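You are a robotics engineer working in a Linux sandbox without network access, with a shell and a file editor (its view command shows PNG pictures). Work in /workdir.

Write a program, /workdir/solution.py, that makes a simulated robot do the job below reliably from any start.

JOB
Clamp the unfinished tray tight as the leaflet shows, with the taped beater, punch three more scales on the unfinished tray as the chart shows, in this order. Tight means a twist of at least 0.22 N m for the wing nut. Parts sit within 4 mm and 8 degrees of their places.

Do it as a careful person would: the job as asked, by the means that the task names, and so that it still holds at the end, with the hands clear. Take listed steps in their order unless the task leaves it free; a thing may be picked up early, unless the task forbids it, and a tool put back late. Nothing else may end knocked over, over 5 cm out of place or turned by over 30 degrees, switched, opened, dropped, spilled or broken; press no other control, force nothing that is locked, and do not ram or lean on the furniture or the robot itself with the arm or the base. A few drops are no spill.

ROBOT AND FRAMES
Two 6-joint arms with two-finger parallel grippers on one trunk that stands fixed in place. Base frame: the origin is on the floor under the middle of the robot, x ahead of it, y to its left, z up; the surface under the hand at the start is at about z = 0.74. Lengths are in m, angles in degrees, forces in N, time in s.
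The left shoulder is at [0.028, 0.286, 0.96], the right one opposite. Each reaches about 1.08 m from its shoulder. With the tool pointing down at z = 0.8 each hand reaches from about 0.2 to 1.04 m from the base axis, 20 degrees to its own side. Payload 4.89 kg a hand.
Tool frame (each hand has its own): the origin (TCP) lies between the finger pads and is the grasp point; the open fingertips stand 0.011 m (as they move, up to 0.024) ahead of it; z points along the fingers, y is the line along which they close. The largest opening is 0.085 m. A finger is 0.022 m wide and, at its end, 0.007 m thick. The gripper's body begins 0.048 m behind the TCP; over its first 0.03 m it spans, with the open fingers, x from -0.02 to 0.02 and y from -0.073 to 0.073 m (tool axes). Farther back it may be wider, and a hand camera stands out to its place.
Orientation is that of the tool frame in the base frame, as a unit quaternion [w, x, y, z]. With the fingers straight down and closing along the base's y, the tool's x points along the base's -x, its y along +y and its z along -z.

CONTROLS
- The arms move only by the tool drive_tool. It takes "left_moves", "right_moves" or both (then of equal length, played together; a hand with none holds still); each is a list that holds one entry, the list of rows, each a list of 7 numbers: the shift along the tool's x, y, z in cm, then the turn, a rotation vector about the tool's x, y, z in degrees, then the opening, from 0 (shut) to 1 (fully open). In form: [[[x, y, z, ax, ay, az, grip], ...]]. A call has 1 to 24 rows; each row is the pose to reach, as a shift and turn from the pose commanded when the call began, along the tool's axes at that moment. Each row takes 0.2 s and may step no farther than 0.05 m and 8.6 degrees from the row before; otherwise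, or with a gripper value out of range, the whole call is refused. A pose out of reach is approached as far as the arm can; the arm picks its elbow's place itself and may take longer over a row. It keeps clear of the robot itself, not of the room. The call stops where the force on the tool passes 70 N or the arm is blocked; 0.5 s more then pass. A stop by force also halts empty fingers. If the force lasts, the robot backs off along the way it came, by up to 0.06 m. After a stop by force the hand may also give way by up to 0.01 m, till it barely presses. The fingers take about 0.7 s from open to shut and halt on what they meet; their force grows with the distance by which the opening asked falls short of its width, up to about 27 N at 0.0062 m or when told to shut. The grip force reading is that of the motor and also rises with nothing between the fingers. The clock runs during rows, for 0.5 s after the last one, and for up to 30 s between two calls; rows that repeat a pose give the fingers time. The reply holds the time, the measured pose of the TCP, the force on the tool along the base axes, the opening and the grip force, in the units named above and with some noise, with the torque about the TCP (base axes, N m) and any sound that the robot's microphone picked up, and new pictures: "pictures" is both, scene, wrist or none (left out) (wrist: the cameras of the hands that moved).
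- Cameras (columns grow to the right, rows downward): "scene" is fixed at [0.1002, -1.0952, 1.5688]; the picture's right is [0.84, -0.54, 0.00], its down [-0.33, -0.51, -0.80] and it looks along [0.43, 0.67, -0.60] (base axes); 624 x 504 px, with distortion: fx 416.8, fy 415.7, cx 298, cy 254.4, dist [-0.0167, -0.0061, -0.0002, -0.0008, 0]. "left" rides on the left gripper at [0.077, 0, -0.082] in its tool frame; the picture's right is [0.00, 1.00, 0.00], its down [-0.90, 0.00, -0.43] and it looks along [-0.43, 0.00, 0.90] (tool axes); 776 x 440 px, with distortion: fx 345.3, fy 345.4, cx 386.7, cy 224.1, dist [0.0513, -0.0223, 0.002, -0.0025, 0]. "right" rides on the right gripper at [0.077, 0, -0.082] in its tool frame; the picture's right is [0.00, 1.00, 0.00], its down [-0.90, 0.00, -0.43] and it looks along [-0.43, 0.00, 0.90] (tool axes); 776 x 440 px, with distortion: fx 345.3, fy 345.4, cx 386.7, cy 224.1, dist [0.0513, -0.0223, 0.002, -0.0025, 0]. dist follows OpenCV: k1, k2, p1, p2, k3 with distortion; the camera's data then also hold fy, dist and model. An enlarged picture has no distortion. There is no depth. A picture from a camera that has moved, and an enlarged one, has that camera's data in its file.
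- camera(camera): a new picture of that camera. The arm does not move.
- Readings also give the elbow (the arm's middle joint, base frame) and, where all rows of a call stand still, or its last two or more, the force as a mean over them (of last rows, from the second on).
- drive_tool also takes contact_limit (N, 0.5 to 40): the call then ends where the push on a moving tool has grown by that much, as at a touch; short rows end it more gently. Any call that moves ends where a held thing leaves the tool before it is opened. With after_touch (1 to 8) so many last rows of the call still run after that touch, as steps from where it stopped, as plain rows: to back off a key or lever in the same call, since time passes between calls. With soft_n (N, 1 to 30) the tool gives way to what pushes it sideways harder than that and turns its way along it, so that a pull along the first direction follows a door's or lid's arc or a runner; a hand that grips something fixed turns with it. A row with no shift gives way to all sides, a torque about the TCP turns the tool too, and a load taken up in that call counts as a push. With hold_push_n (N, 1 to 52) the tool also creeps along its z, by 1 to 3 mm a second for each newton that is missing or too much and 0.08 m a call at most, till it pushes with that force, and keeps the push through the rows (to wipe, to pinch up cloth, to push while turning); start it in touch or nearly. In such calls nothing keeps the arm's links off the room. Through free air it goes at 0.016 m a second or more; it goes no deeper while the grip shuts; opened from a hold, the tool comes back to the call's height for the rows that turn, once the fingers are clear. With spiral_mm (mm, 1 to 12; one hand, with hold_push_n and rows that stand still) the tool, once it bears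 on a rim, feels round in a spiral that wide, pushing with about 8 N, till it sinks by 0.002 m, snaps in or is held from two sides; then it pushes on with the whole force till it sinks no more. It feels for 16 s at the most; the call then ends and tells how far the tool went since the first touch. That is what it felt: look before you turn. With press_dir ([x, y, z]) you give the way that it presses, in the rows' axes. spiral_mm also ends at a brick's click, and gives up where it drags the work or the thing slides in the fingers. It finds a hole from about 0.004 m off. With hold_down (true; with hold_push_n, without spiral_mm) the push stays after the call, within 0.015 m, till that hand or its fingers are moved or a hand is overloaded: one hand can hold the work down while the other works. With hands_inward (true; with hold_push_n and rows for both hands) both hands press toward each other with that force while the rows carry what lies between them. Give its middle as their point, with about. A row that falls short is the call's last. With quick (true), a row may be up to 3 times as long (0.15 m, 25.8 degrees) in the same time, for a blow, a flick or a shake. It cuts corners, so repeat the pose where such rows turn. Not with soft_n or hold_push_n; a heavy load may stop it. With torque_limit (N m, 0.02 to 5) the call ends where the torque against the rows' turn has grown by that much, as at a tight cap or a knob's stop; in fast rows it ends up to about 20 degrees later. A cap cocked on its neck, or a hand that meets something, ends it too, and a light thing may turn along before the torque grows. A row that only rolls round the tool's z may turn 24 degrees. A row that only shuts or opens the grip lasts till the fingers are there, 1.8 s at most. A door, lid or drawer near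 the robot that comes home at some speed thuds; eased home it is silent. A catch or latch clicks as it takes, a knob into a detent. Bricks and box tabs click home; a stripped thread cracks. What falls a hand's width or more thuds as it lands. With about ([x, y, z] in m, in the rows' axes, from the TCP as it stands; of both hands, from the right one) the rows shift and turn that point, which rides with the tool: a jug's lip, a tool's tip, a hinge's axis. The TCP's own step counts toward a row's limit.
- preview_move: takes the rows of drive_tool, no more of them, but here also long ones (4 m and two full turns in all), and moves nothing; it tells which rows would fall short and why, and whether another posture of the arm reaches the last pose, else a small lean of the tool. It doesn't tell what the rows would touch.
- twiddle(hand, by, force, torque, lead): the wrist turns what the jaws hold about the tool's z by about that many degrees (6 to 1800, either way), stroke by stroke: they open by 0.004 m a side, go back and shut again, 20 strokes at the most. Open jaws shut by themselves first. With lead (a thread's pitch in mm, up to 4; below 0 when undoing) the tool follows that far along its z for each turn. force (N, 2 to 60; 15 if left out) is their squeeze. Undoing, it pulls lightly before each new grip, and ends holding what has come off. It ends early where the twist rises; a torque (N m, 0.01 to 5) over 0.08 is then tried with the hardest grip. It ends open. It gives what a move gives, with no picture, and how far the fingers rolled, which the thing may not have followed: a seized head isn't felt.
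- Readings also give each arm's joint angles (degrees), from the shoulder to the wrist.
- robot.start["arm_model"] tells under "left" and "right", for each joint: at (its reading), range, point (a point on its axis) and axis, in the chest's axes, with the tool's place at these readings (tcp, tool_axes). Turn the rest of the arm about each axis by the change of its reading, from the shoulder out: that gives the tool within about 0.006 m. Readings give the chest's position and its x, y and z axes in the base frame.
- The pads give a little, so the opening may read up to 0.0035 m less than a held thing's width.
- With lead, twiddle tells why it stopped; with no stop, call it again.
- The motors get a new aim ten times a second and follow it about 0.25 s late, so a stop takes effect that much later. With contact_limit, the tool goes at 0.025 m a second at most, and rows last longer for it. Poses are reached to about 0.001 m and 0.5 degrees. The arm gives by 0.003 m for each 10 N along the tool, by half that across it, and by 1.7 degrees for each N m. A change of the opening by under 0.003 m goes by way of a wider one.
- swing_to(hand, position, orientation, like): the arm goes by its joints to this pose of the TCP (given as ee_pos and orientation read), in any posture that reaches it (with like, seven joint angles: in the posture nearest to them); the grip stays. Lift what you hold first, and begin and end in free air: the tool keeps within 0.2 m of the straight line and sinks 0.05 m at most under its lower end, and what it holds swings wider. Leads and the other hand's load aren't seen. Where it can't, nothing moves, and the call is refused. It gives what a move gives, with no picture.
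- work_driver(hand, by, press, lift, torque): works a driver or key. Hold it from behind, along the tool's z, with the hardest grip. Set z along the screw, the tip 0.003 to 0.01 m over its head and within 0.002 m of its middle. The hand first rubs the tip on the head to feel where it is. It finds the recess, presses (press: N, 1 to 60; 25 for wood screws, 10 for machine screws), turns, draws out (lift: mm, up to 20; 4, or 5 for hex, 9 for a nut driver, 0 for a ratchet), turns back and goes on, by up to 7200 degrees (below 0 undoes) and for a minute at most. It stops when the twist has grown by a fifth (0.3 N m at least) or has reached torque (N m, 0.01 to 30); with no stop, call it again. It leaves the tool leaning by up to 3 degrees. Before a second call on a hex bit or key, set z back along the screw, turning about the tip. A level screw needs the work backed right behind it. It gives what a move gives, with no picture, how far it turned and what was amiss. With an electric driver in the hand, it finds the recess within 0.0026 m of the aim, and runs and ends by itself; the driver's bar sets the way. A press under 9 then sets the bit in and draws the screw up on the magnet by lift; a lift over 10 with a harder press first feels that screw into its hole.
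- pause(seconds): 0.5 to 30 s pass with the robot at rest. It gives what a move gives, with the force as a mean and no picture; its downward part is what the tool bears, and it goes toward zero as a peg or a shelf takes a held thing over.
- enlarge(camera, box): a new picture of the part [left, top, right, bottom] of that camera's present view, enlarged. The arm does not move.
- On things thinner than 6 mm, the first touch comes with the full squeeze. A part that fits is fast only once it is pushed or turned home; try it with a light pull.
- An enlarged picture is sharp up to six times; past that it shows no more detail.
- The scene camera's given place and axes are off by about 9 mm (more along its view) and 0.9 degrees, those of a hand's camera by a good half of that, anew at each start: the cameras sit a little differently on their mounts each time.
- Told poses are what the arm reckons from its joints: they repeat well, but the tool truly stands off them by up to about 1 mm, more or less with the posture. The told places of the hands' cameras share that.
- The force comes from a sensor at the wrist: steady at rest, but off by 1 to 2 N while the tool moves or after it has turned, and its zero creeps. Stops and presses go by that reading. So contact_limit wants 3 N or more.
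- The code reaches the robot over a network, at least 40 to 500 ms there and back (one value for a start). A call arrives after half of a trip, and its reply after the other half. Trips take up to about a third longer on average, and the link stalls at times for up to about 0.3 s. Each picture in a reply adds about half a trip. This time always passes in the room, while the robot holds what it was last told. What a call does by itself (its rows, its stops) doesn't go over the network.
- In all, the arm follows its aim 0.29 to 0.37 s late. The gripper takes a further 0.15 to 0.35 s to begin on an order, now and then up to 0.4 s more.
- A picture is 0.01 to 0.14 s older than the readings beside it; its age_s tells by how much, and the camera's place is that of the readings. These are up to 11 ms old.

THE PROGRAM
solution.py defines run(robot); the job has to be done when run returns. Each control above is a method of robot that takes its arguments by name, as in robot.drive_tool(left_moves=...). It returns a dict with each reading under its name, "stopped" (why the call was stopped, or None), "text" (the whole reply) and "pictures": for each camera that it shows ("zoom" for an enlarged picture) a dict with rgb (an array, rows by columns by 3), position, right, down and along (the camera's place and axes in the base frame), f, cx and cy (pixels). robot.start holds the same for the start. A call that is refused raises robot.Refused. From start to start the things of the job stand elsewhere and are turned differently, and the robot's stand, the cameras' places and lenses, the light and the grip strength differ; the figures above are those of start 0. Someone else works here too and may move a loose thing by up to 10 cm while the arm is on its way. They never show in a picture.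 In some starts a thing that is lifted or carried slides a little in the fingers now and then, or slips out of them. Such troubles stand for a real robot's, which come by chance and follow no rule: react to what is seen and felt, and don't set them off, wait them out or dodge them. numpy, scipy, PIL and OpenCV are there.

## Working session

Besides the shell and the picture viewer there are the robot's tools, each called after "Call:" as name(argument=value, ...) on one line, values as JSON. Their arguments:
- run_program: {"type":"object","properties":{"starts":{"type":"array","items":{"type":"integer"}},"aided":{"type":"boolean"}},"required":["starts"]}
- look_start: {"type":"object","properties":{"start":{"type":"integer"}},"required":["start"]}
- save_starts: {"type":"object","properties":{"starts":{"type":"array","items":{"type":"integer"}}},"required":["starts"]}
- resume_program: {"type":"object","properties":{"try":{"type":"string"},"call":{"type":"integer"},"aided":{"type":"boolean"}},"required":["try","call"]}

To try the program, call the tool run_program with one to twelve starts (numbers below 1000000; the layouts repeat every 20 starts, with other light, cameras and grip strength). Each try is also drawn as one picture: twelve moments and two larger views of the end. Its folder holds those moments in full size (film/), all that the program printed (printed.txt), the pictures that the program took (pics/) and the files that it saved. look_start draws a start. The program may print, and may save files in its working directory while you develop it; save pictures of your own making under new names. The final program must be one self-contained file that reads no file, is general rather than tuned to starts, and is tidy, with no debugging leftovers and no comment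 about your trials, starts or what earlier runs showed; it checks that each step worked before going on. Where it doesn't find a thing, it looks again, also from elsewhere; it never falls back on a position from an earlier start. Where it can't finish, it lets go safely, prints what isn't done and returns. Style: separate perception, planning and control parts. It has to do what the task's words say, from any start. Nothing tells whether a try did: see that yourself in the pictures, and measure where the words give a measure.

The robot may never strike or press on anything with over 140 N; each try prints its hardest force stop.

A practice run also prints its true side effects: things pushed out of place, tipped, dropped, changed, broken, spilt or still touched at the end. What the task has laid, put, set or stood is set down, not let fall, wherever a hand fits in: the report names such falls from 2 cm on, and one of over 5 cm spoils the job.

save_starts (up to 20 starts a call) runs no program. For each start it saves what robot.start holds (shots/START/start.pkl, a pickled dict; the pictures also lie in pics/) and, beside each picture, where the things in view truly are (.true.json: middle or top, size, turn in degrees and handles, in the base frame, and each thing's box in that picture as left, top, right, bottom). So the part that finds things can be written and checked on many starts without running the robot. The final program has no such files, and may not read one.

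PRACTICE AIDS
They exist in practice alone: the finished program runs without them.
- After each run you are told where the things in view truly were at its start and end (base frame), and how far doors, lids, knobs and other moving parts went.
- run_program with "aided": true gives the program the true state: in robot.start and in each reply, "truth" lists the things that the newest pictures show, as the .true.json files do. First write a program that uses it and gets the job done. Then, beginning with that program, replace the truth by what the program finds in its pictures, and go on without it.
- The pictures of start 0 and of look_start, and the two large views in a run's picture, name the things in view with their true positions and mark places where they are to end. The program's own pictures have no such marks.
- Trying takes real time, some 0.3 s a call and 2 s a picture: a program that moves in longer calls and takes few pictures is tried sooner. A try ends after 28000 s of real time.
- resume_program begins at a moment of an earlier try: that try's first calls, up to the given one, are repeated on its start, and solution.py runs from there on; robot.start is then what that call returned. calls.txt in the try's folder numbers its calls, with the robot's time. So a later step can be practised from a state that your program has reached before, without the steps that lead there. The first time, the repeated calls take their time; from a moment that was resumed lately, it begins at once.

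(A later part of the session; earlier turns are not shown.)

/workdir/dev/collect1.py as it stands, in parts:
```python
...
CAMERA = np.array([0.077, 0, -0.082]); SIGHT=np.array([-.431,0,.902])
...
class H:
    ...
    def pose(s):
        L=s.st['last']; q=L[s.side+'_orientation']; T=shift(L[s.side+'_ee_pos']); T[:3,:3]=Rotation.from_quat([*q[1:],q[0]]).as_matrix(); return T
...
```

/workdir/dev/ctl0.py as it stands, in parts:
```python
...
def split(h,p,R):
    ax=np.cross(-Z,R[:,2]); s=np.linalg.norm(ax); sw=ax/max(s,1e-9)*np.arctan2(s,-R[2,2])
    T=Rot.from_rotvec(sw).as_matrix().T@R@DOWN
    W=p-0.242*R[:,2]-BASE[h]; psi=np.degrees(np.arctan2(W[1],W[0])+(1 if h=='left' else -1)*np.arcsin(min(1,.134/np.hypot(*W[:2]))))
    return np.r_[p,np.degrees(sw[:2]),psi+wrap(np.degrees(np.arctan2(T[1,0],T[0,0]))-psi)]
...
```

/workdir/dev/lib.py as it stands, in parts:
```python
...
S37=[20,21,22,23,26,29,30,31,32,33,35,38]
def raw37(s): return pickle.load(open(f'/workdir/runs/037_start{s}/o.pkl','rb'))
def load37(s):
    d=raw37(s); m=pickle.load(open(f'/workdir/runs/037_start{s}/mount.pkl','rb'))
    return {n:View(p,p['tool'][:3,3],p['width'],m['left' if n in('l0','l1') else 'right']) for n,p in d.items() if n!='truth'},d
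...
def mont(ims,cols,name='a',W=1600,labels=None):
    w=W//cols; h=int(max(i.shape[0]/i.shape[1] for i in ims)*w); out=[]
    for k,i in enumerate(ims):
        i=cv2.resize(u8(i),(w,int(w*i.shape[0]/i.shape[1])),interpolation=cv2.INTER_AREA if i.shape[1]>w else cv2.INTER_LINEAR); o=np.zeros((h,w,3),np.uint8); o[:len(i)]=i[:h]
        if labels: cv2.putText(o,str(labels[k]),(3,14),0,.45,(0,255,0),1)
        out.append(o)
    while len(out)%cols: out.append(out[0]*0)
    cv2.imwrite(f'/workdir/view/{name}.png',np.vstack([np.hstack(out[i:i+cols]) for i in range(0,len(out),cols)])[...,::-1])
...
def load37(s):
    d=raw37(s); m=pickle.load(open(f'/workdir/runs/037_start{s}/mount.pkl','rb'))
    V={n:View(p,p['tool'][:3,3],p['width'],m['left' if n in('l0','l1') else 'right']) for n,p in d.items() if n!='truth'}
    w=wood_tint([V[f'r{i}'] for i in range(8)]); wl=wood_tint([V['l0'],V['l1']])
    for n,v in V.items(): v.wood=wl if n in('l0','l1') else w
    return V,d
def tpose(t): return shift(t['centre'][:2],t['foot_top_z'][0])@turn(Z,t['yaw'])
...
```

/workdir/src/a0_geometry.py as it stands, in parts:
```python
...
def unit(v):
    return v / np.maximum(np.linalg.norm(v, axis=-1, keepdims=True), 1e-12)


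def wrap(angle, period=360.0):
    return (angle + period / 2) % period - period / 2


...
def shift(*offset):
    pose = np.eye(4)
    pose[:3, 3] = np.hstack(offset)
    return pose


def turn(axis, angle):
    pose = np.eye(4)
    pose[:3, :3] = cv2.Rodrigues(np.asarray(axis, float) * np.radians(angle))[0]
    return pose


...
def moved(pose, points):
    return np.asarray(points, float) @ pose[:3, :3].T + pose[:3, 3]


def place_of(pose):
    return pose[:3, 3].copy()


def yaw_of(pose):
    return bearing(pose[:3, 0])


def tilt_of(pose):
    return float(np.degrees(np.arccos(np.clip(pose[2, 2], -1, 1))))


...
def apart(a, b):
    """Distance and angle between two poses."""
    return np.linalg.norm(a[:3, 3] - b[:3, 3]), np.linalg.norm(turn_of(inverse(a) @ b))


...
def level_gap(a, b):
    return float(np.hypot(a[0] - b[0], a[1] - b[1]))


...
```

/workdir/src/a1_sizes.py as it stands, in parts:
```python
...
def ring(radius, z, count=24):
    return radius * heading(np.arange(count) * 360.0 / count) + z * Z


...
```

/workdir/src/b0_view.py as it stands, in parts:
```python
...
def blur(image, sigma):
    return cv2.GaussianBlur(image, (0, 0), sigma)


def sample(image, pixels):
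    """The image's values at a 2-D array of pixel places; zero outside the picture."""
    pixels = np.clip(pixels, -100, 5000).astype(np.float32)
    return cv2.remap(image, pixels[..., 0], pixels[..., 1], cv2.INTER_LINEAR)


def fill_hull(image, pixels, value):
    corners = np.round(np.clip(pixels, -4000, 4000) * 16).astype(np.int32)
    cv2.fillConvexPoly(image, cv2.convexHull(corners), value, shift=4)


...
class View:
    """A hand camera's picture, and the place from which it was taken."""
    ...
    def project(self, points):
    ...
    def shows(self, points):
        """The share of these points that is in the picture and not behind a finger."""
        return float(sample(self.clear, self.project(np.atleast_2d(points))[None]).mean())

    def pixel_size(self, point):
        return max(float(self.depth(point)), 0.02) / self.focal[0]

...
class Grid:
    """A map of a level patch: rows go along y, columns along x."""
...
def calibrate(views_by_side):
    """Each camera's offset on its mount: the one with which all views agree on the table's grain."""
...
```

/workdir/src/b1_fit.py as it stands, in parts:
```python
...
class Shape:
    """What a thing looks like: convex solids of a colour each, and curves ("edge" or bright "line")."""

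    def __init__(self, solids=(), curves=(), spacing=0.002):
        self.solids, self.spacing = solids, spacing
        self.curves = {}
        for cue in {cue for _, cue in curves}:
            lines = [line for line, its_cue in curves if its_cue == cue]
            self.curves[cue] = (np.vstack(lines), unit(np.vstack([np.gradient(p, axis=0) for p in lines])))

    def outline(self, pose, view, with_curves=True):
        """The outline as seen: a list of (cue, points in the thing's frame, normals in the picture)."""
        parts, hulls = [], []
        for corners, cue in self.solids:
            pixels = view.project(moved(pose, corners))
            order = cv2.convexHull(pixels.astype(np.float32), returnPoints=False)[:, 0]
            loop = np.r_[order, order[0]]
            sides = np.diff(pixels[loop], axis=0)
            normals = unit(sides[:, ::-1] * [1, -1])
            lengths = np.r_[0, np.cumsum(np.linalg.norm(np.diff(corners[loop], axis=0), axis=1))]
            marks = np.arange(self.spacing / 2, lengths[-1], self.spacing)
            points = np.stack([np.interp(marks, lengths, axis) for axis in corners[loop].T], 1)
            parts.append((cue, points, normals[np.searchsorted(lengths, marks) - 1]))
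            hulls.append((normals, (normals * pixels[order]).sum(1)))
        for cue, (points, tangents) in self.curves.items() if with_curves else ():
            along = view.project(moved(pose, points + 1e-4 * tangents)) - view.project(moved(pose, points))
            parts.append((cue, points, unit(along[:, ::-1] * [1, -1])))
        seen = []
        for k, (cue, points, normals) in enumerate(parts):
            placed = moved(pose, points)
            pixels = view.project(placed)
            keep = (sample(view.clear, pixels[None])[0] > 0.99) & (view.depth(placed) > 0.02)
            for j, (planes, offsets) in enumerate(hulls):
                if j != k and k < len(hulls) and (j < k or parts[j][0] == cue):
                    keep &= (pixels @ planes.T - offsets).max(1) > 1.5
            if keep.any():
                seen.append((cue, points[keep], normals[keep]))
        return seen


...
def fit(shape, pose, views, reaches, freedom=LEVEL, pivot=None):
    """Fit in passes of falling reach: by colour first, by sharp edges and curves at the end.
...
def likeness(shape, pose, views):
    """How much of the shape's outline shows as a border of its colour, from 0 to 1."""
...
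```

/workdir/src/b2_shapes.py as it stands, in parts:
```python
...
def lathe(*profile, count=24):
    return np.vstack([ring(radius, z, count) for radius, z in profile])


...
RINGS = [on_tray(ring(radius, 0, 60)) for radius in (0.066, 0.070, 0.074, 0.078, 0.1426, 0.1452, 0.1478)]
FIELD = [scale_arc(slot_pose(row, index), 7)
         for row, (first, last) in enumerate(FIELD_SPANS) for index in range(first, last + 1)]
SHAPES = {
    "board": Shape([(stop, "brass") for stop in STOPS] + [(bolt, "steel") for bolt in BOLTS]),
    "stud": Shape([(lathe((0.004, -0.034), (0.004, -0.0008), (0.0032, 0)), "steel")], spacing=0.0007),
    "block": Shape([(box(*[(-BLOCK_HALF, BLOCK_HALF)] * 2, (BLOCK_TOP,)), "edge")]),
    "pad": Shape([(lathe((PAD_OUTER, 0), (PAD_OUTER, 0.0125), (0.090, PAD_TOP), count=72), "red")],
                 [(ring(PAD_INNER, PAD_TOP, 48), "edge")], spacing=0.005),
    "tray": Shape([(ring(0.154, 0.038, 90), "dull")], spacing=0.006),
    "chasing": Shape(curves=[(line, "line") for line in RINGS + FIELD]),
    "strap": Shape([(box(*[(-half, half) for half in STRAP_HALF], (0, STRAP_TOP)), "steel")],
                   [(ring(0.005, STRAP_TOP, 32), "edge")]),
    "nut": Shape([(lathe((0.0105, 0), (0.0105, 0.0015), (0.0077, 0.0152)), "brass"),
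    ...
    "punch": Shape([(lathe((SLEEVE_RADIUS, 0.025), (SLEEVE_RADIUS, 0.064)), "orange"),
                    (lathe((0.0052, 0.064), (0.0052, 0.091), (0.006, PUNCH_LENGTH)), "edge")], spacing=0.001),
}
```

View /workdir/view/a.png

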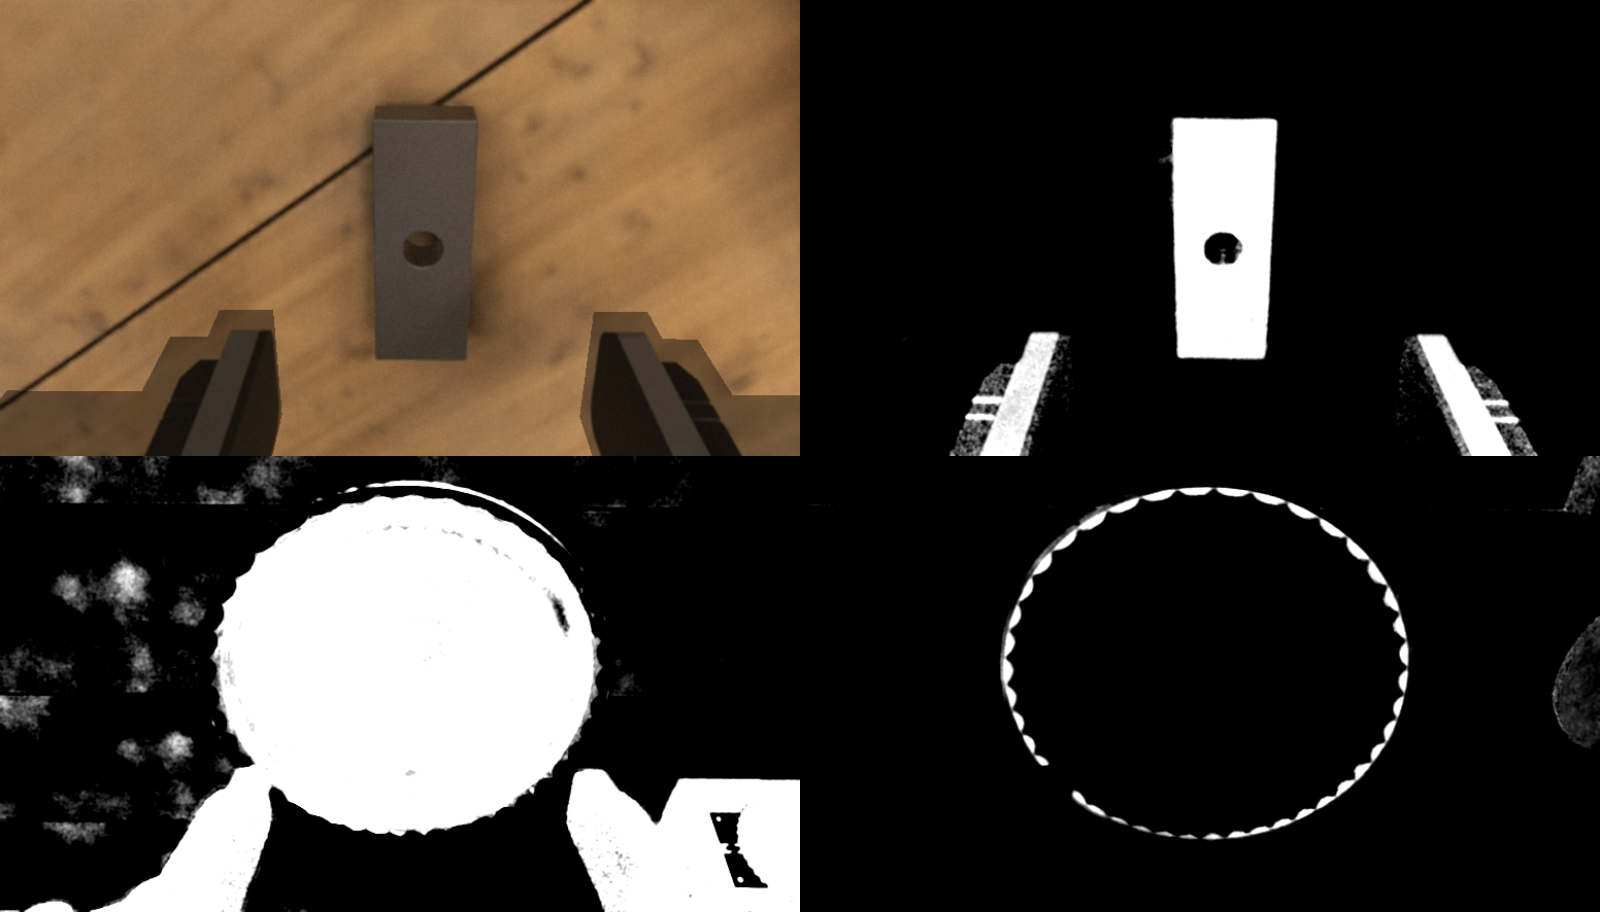

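```bash
cd /workdir/src; python - <<'EOF'
s=open('b1_fit.py').read()
s=s.replace('''    """What a thing looks like: convex solids of a colour each, and curves ("edge" or bright "line")."""

    def __init__(self, solids=(), curves=(), spacing=0.002):
        self.solids, self.spacing = solids, spacing
''','''    """What a thing looks like: convex solids of a colour each, and curves ("edge" or bright "line").

    Of a shiny bar only the upper face shows its own colour; its sides mirror what it lies on.
    """

    def __init__(self, solids=(), curves=(), spacing=0.002, shiny_bar=False):
        self.solids, self.spacing, self.shiny_bar = solids, spacing, shiny_bar
''').replace('''        for corners, cue in self.solids:
''','''        for corners, cue in self.solids:
            if self.shiny_bar:
                corners = corners[corners @ unit(pose[2, :3] ** 9) > (corners @ unit(pose[2, :3] ** 9)).mean()]
''')
open('b1_fit.py','w').write(s)
s=open('b2_shapes.py').read()
s=s.replace('''[(ring(0.005, STRAP_TOP, 32), "edge")])''','''[(ring(0.005, STRAP_TOP, 32), "edge")], shiny_bar=True)''').replace('''(ring(0.154, 0.038, 90), "dull")''','''(lathe((TRAY_RADIUS, 0.0405), (0.1595, TRAY_TOP), count=120), "brass")''')
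open('b2_shapes.py','w').write(s)
EOF
cd ../dev; cat > t5.py <<'EOF'
from lib import *
from multiprocessing import Pool
def job(a):
    s,off,told=a
    d=raw37(s)
    def mk(n,m=None):
        p=d[n]; pl=p['tool'][:3,3]
        if told: pl=p['position']-np.c_[p['right'],p['down'],p['along']]@CAMERA[:3,:3].T@CAMERA[:3,3]
        v=View(p,pl,p['width'],m,np.array([.25,.39])); v.middle=v.middle+off; return v
    m,n=calibrate({'right':[mk(f'r{i}') for i in range(8)]}); m=m['right']
    P=[t for t in d['truth'] if 'punch' in t['name']][0]['centre']; B=shift(round(P[0]-.184,3),P[1]-.16,.74)
    A=[];b=[]
    for i,k in enumerate((1,-1)):
        S=B@shift(0,k*STUD_Y,STUD_TOP)
        for nm in(f'stud{k}0',f'stud{k}1'):
            v=mk(nm,m); f=fit(SHAPES['stud'],S,[v],(.003,.0015,.0008),np.r_[.003,.003,0,0,0,0])
            r=np.zeros((2,6)); r[:,2*i:2*i+2]=np.eye(2); r[:,4:]=v.tool[:2,:2]; A+=list(r); b+=list((f-S)[:2,3]*1000)
    x=np.linalg.lstsq(np.array(A),b)[0]; return np.r_[x,np.std(np.array(A)@x-b),n]
if __name__=='__main__':
  with Pool(2) as P:
    for off,told in((0,0),(-.5,0),(0,1)):
        R=np.array(P.map(job,[(s,off,told) for s in S37])); print(off,told,R.mean(0).round(2),R.std(0).round(2))
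EOF
OMP_NUM_THREADS=1 python t5.py
```

```text
0 0 [   0.05    0.26    0.33    0.27    0.22    0.58    0.17 1038.  ] [  0.34   0.44   0.43   0.24   0.23   0.29   0.05 230.39]
-0.5 0 [   0.05    0.25    0.34    0.29    0.84   -0.08    0.19 1052.92] [  0.35   0.43   0.43   0.24   0.23   0.3    0.05 227.91]
0 1 [   0.05    0.17    0.34    0.38    0.02    0.44    0.12 1036.25] [  0.44   0.43   0.45   0.29   0.21   0.2    0.05 220.83]
```

```bash
cd /workdir; python - <<'EOF'
import sys; sys.path.insert(0,'dev')
from lib import *
d=pickle.load(open('runs/015_start8/o.pkl','rb')); e=pickle.load(open('runs/017_start8/o.pkl','rb'))
ims=[d[n]['rgb'][::-1,::-1] for n in('own','own1','s30','s75','s120','whole','end')]+[e[n]['rgb'][::-1,::-1] for n in('hover','hover4')]
mont(ims,3)
for r in sorted(glob.glob('runs/0[123]*_start8/o.pkl')): print(r[5:8],list(pickle.load(open(r,'rb')))[:8])
EOF
tail -25 runs/015_start8/solution.py
```

```text
010 ['nut', 'nuton', 't1', 'tw0', 'tw1', 'tw2', 'tw3']
012 ['a', 'b']
013 []
014 ['h-10.5', 'h10.5', 'h-11.6']
015 ['pre', 'held', 'own', 'own1', 's30', 's75', 's120', 'whole']
016 ['block', 'hover', 'hover4', 'sc']
017 ['block', 'hover', 'hover4', 'sc']
018 ['m0', 'm1', 'm2', 'm3']
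019 ['m0', 'm1', 'm2', 'm3']
020 ['m0', 'm1', 'm2', 'm3']
021 ['m0', 'm1', 'm2']
022 ['contact', 'm0', 'm1', 'm2', 'top']
023 ['sc', 'm', 'm1']
024 ['m0']
025 ['fast', 's0', 'stiff0', 's1', 'stiff1']
026 ['s', 'stiff0', 'stiff1', 'stiff2', 'finger']
027 ['m0', 'm1', 'm2', 'm3', 'm4', 'm5']
028 ['long', 'heavy', 'drop', 'finger']
029 ['long', 'heavy', 'drop', 'finger']
035 ['0.11 0.085 0 1', '0.15 0.085 0 1', '0.16 0.085 20 1', '0.13 0.06 20 2', '0.18 0.06 23 1']
036 ['0.085 0 1', '0.1 0 1', '0.09 22 1', '0.085 0 3', '0.09 22 2', '0.07 0 4']
        r=s.g.r.enlarge(camera=s.h,box=[int(u-w),int(v-hh),int(u+w),int(v+hh)]); pic=r['pictures']['zoom']; pic['ee']=(s.p,s.R); s.g.out[name]=pic
        return r
def get(g,name,near=None,cam='scene'):
    c=[t for t in g.r.camera(camera=cam)['truth'] if name in t['name']]
    if near is not None: c.sort(key=lambda t:np.linalg.norm(np.array(t['centre'][:2])-near[:2]))
    return np.r_[c[0]['centre'][:2],0],c[0]['yaw']
def run(robot):
    g=Rig(robot); L=Arm(g,'left'); A=Arm(g,'right')
    P=np.array([.639,.03,0]); h=-60; R=att(h,70)
    L.grip=.45; gp=P+Z*.812-R[:,2]*.008
    L.move(gp-R[:,2]*.05+Z*.12,R); L.move(gp-R[:,2]*.05,R); L.shot('pre',P+Z*.81,2); L.move(gp,R,step=.01,hold=1); L.say('at'); L.jaw(0); L.say('shut'); g.truth('punch',cam='left')
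    L.shot('held',P+Z*.81,1.5)
    L.move(gp+Z*.06,R,step=.01); L.say('up'); g.truth('punch',cam='left')
    Q=np.array([.55,-.05,1.0]); L.move(Q,R,hold=2); g.truth('punch',cam='left'); L.say('air')
    tip=L.p+R[:,2]*.008-Z*.064
    L.shot('own',tip,4); L.shot('own1',tip,1.2)
    for yaw in(30,75,120):
        A.look(tip,.19,yaw,85); A.shot(f's{yaw}',tip+Z*.01,5)
    A.shot('whole',tip+Z*.045,2)
    A.move([.5,-.5,1.1],DOWN)
    # tip toward the right camera
    R2=att(-90,0); L.move([.55,0,.95],R2,hold=2); d=R2@R.T@(-Z); tip=L.p+R2[:,2]*.008+d*.064; print(d)
    A.look(tip,.17,90,105); A.shot('end',tip,6)
    A.look(tip,.17,70,80); A.shot('end2',tip,6)
    g.save()
```

View /workdir/view/a.png

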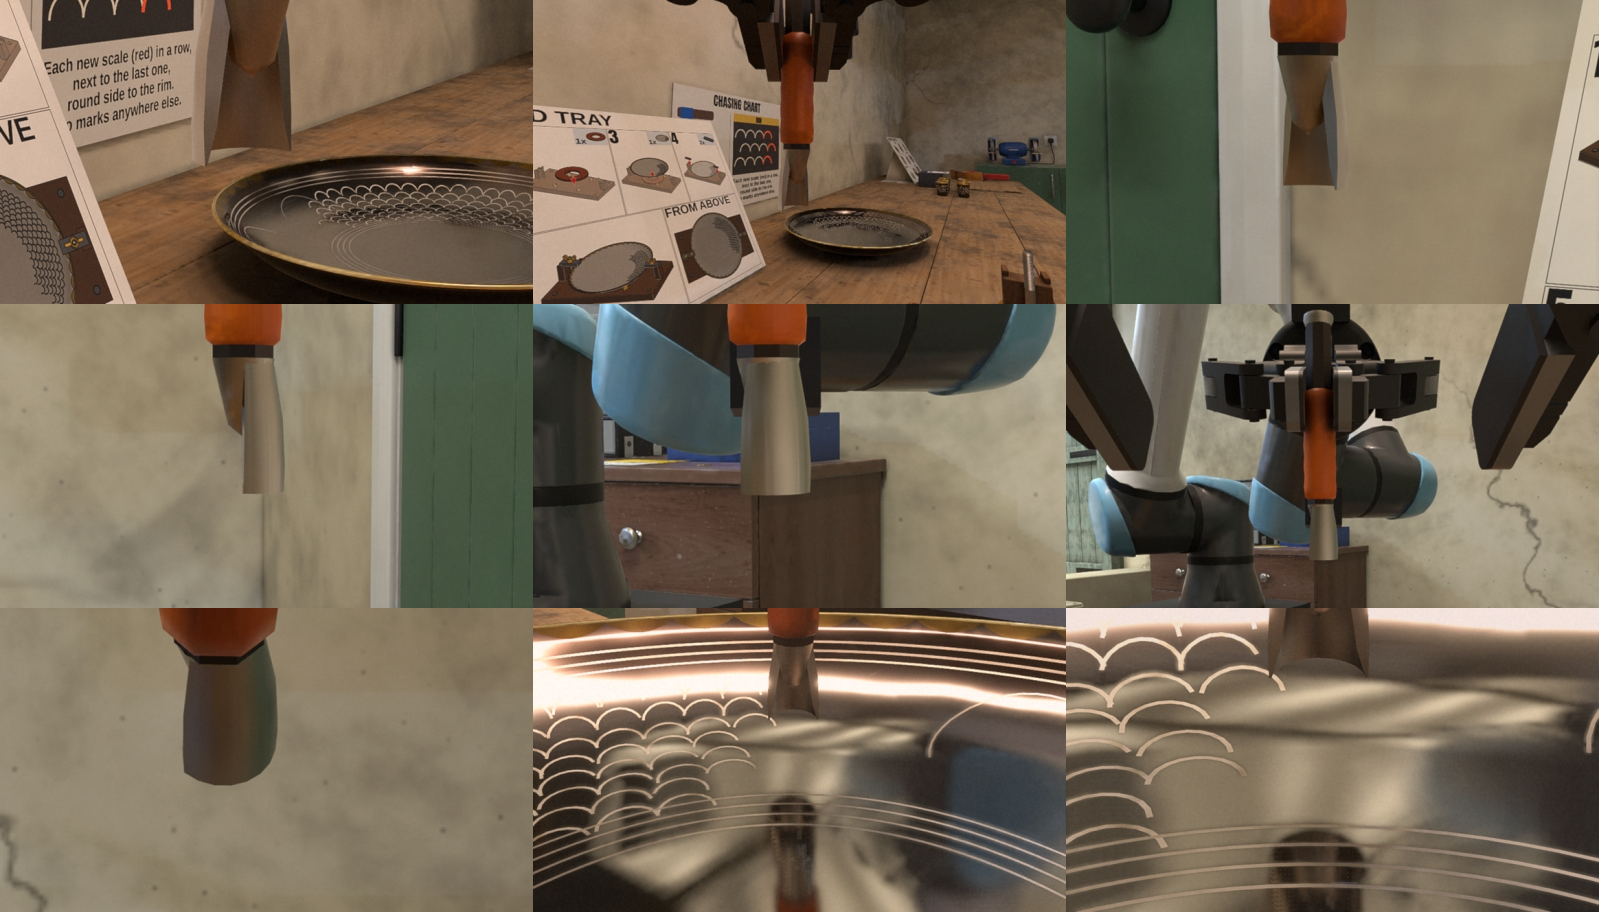

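```bash
cd /workdir
cd src; python - <<'EOF'
s=open('b2_shapes.py').read()
s=s.replace('''    "block": Shape([(box(*[(-BLOCK_HALF, BLOCK_HALF)] * 2, (BLOCK_TOP,)), "edge")]),
''','''    "hole": Shape(curves=[(ring(0.0077, BLOCK_TOP, 48), "edge")]),
''').replace('''    "chasing": Shape''','''    "rings": Shape(curves=[(line, "line") for line in RINGS]),
    "chasing": Shape''').replace('''spacing=0.001),
}
''','''spacing=0.001),
    "standing punch": Shape([(lathe((SLEEVE_RADIUS, 0.037), (SLEEVE_RADIUS, 0.060)), "orange")],
                            spacing=0.001),
}

UPRIGHT = np.eye(4)
RESTS = {
    "strap": [UPRIGHT, shift(0, STRAP_TOP / 2, STRAP_HALF[1]) @ turn(X, 90)],
    "nut": [UPRIGHT, shift(0, 0.012, 0.0105) @ turn(X, 108)],
    "beater": [UPRIGHT, shift(0, BEATER_TOP / 2, BEATER_HALF[1]) @ turn(X, 90)],
    "punch": [shift(0, 0, SLEEVE_RADIUS) @ turn(Y, 90)],
    "standing punch": [shift(0, 0, HOLE_FLOOR)],
}
ROUND = ("pad", "tray", "standing punch")
''')
open('b2_shapes.py','w').write(s)
EOF
cat > b3_find.py <<'EOF'
# ---- Finding things -------------------------------------------------------------------

NO_SPIN = np.array([1, 1, 1, 1, 1, 0])


def colour_map(views, colour, points):
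    """The mean of a colour at the grid's points, over the views that show each."""
    total, count = 0.0, 0.0
    for view in views:
        pixels = view.project(points)
        clear = sample(view.clear, pixels)
        total, count = total + clear * sample(view.colour(colour), pixels), count + clear
    return total / np.maximum(count, 1)


def outline_kernel(solids, cell):
    """A filter that answers to colour just inside the solids' outline from above, and none outside."""
    half = int(max(np.abs(corners[:, :2]).max() for corners in solids) / cell) + 6
    body = np.zeros((2 * half + 1,) * 2, np.float32)
    for corners in solids:
        fill_hull(body, corners[:, :2] / cell + half, 1)
    disc = cv2.getStructuringElement(cv2.MORPH_ELLIPSE, (7, 7))
    inner, outer = body - cv2.erode(body, disc), cv2.dilate(body, disc) - body
    return inner / inner.sum() - outer / outer.sum()


def guesses(kind, views, ground, region):
    """Rough poses, each way that the thing can lie, at which its main colour has the right outline."""
    grid, shape = Grid(*region, 0.002), SHAPES[kind]
    colour, heights = shape.solids[0][1], ground(grid.xy)
    for rest in RESTS.get(kind, [UPRIGHT]):
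        solids = [moved(rest, corners) for corners, cue in shape.solids if cue == colour]
        middle = np.vstack(solids).mean(0)
        evidence = colour_map(views, colour, grid.points(heights + middle[2]))
        size = np.linalg.norm(np.vstack(solids) - middle, axis=1).max()
        yaws = [0] if kind in ROUND else np.arange(0, 180, 0.35 / size)
        answers = np.array([cv2.filter2D(evidence, -1, outline_kernel(
            [moved(turn(Z, yaw), corners - middle) for corners in solids], grid.cell),
            borderType=cv2.BORDER_CONSTANT) for yaw in yaws])
        best = answers.max(0)
        for _ in range(8):
            _, peak, _, (column, row) = cv2.minMaxLoc(best)
            if peak < max(0.06, 0.4 * answers.max()):
                break
            cv2.circle(best, (column, row), 14, 0, -1)
            yaw = yaws[answers[:, row, column].argmax()]
            place = shift(grid.xy[row, column], heights[row, column])
            yield [place @ turn(Z, yaw + extra) @ shift(-middle[:2], 0) @ rest
                   for extra in ([0] if kind in ROUND else range(0, 360, 45))]


def best_views(views, kind, pose, count=3):
    """The views that show the most of a thing, the most steeply."""
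    points = moved(pose, np.vstack([corners for corners, _ in SHAPES[kind].solids]))
    merits = [view.shows(points) * unit(place_of(view.pose) - place_of(pose))[2] for view in views]
    return [views[k] for k in np.argsort(merits)[::-1][:count] if merits[k] >= 0.5 * max(merits)]


def find(kind, views, ground, region=BENCH):
    """All places where such a thing may rest level on the ground: (likeness, pose), the best first."""
    shape, found = SHAPES[kind], []
    for poses in guesses(kind, views, ground, region):
        chosen = best_views(views, kind, poses[0])
        fitted = [fit(shape, pose, chosen, (0.012, 0.006, 0.003)) for pose in poses]
        found += [(likeness(shape, pose, chosen), pose) for pose in fitted]
    kept = []
    for score, pose in sorted(found, key=lambda entry: -entry[0]):
        if all(level_gap(middle_of(kind, pose), middle_of(kind, other)) > 0.024 for _, other in kept):
            kept.append((score, pose))
    return kept


def middle_of(kind, pose):
    corners = np.vstack([corners for corners, _ in SHAPES[kind].solids])
    return moved(pose, (corners.min(0) + corners.max(0)) / 2)


def line_map(view, point):
    """Thin bright lines, such as the chased ones near this point, from 0 to 1."""
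    width = max(0.0005 / view.pixel_size(point), 0.8)
    level = np.log(view.rgb.mean(2) + 25)
    return np.clip(25 * (blur(level, width) - blur(level, 2.2 * width)), 0, 1) * view.clear


def field_scores(pose, views, turns):
    """How well the field of scales lies on bright lines, with the tray turned by each of these angles."""
    points = np.array([moved(pose @ turn(Z, angle), np.vstack(FIELD)) for angle in turns])
    hits, seen = 0.0, 30.0
    for view in views:
        pixels = view.project(points)
        hits = hits + sample(line_map(view, place_of(pose)), pixels).sum(1)
        seen = seen + sample(view.clear, pixels).sum(1)
    return hits / seen


def fit_tray(pose, views, freedom=LEVEL, reach=0.012, turn_range=180):
    """The tray's pose by its rim, its rings and its field of scales, and how well that field fits."""
    pose = fit(SHAPES["tray"], pose, views, (reach, reach / 2, 0.004, 0.003), freedom * NO_SPIN)
    pose = fit(SHAPES["rings"], pose, views, (0.0015,), LEVEL * NO_SPIN)
    turns = np.arange(-turn_range, turn_range, 0.5)
    pose = pose @ turn(Z, turns[field_scores(pose, views, turns).argmax()])
    pose = fit(SHAPES["chasing"], pose, views, (0.0015, 0.001), freedom)
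    return float(field_scores(pose, views, [0])[0]), pose


def map_table(views, grid):
    """Where the table top is, and where something that is not wood hides it in every view."""
    wood, seen = np.zeros((2, *grid.xy.shape[:2]), bool)
    for view in views:
        pixels = view.project(grid.points(TABLE))
        clear = sample(view.clear, pixels) > 0.99
        wood |= clear & (sample(blur(view.colour("wood"), 1.5), pixels) > 0.6)
        seen |= clear
    mostly = blur(colour_map(views, "wood", grid.points(TABLE)), 1.0) > 0.7
    mostly = cv2.morphologyEx(mostly.astype(np.uint8), cv2.MORPH_OPEN, np.ones((5, 5)))
    top = np.zeros(wood.shape, np.uint8)
    fill_hull(top, max(cv2.findContours(mostly, cv2.RETR_EXTERNAL, cv2.CHAIN_APPROX_SIMPLE)[0],
                       key=cv2.contourArea)[:, 0], 1)
    return top > 0, seen & ~wood


EOF
cd ../dev; cat > t6.py <<'EOF'
from lib import *
flat=lambda xy:np.full(xy.shape[:-1],TABLE); ims=[]
for s in S37:
    V,d=load37(s); vs=[V[f'r{i}'] for i in range(8)]+[V['l0'],V['l1']]; o=''; t0=time.time()
    P=[t for t in d['truth'] if 'punch' in t['name']][0]['centre']
    T=d['truth']+[dict(name='board',centre=[P[0]-.184,P[1]-.16],yaw=0,foot_top_z=[.74])]
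    for k in('board','pad','tray','strap','nut','beater','standing punch'):
        f=find(k,vs,flat); n=2 if k in('strap','nut') else 1; o+=f' {k[:3]}'
        for sc,p in f[:n]:
            G=min([tpose(t) for t in T if k.split()[-1] in t['name']],key=lambda G:apart(G,p)[0])
            o+=f' {sc*100:.0f}/{level_gap(G[:,3],p[:,3])*1000:.0f}'+(f'/{wrap(yaw_of(p)-yaw_of(G),360 if k=="beater" else 180):.0f}' if k not in ROUND else '')+('!' if tilt_of(p)>5 else '')
            if k=='tray':
                for nm in('tray0','tray1'):
                  if nm in V:
                    sc,q=fit_tray(p,[V[nm]],FREE); o+=f' [{sc*100:.0f} {((q-G)[:3,3]*1000).round(1)} {wrap(yaw_of(q)-yaw_of(G)):.1f} {tilt_of(q):.1f}]'
        if len(f)>n: o+=f' ({f[n][0]*100:.0f})'
    print(s,f'{time.time()-t0:.0f}s',o)
    g=Grid(*BENCH,.005); top,hid=map_table(vs,g); ims.append(np.dstack([top*200,hid*200,top*0]).transpose(1,0,2)[::-1,::-1])
mont(ims,4)
EOF
python t6.py
```

```text
20 14s  boa 61/1/-0 (24) pad 93/1 tra 31/4 [89 [-0.4 -0.4  0.8] 0.6 0.4] [92 [-0.4 -0.1 -1. ] 0.6 1.7] str 87/1/0 65/1/-0 (46) nut 70/0/1 39/1/-2 (24) bea 59/2/-0 (38) sta 52/1
21 14s  boa 68/1/0 (27) pad 91/2 tra 42/4 [84 [ 0.5 -0.8  1. ] 0.8 0.2] [88 [ 0.5 -0.8  0.6] 0.8 0.2] str 90/1/-0 88/1/0 (46) nut 73/1/0 51/1/-1 (26) bea 69/1/-0 (39) sta 42/1
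22 13s  boa 63/0/-0 (25) pad 94/0 tra 21/4 [88 [-0.4  0.5  0.7] 0.7 0.1] [91 [-0.   0.3  0.8] 0.7 0.2] str 88/1/0 81/1/-0 (61) nut 66/1/-2 46/1/-1 (19) bea 63/1/-1 (39) sta 51/1
23 17s  boa 65/0/-0 (26) pad 89/1 tra 33/3 [84 [-0.4  0.5 -0.1] 0.6 0.8] [90 [-0.   0.9  0.4] 0.6 0.2] str 84/1/0 83/0/-0 (43) nut 65/1/-0 45/1/-0 (24) bea 67/1/1 (36) sta 83/0
26 12s  boa 55/1/-0 (21) pad 88/1 tra 25/4 [88 [-0.1  0.5 -0.2] 0.2 0.0] [91 [-0.3  0.6 -0.1] 0.3 0.2] str 88/0/0 75/3/-1 (45) nut 57/1/0 43/2/2 (19) bea 41/3/1 (37) sta 33/1
29 14s  boa 67/1/0 (27) pad 92/0 tra 31/4 [84 [0.1 0.3 0.2] -0.0 0.2] [90 [0.  0.6 0.3] -0.0 0.1] str 85/1/-1 84/2/-0 (12) nut 81/2/-0 56/1/0 (28) bea 60/2/0 (38) sta 73/1
30 15s  boa 67/1/0 (28) pad 90/2 tra 38/4 [84 [1.  1.4 0.9] 0.4 0.2] [89 [0.9 1.9 0.6] 0.5 0.1] str 89/1/-0 81/1/1 (69) nut 54/1/-1 50/1/-1 (31) bea 47/1/0 (34) sta 54/2
31 17s  boa 62/1/0 (27) pad 89/1 tra 33/4 [90 [0.6 0.1 0.5] 0.7 0.2] [91 [0.8 0.5 0.7] 0.7 0.2] str 90/1/0 86/2/-0 (32) nut 47/1/-0 30/353/-57 (27) bea 54/1/0 (34) sta 51/2
32 17s  boa 66/0/-0 (28) pad 93/0 tra 37/4 [82 [0.1 1.4 0.4] 0.4 0.1] str 89/1/-1 86/1/-0 (45) nut 83/0/-0 36/1/0 (25) bea 68/0/-0 (35) sta 72/0
33 17s  boa 73/1/0 (29) pad 92/0 tra 34/4 [87 [0.3 0.4 1.1] -0.2 0.2] [90 [0.7 0.8 1.2] -0.1 0.4] str 85/1/0 85/2/-0 (23) nut 62/1/1 54/1/0 (26) bea 52/2/-0 (31) sta 63/1
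35 16s  boa 59/1/0 (26) pad 92/0 tra 31/4 [90 [0.9 0.5 0.5] 0.3 0.2] [93 [0.8 0.9 0.3] 0.3 0.2] str 82/1/-1 75/0/-1 (56) nut 65/0/1 55/1/1 (21) bea 47/1/-1 (32) sta 61/2
38 16s  boa 65/1/-0 (24) pad 94/0 tra 28/3 [90 [-0.1  0.6  0.8] 0.8 0.1] [92 [-0.3  0.5  0.5] 0.9 0.0] str 90/0/-0 80/1/0 (61) nut 60/1/-0 52/1/-0 (19) bea 59/1/-0 (40) sta 68/0
```

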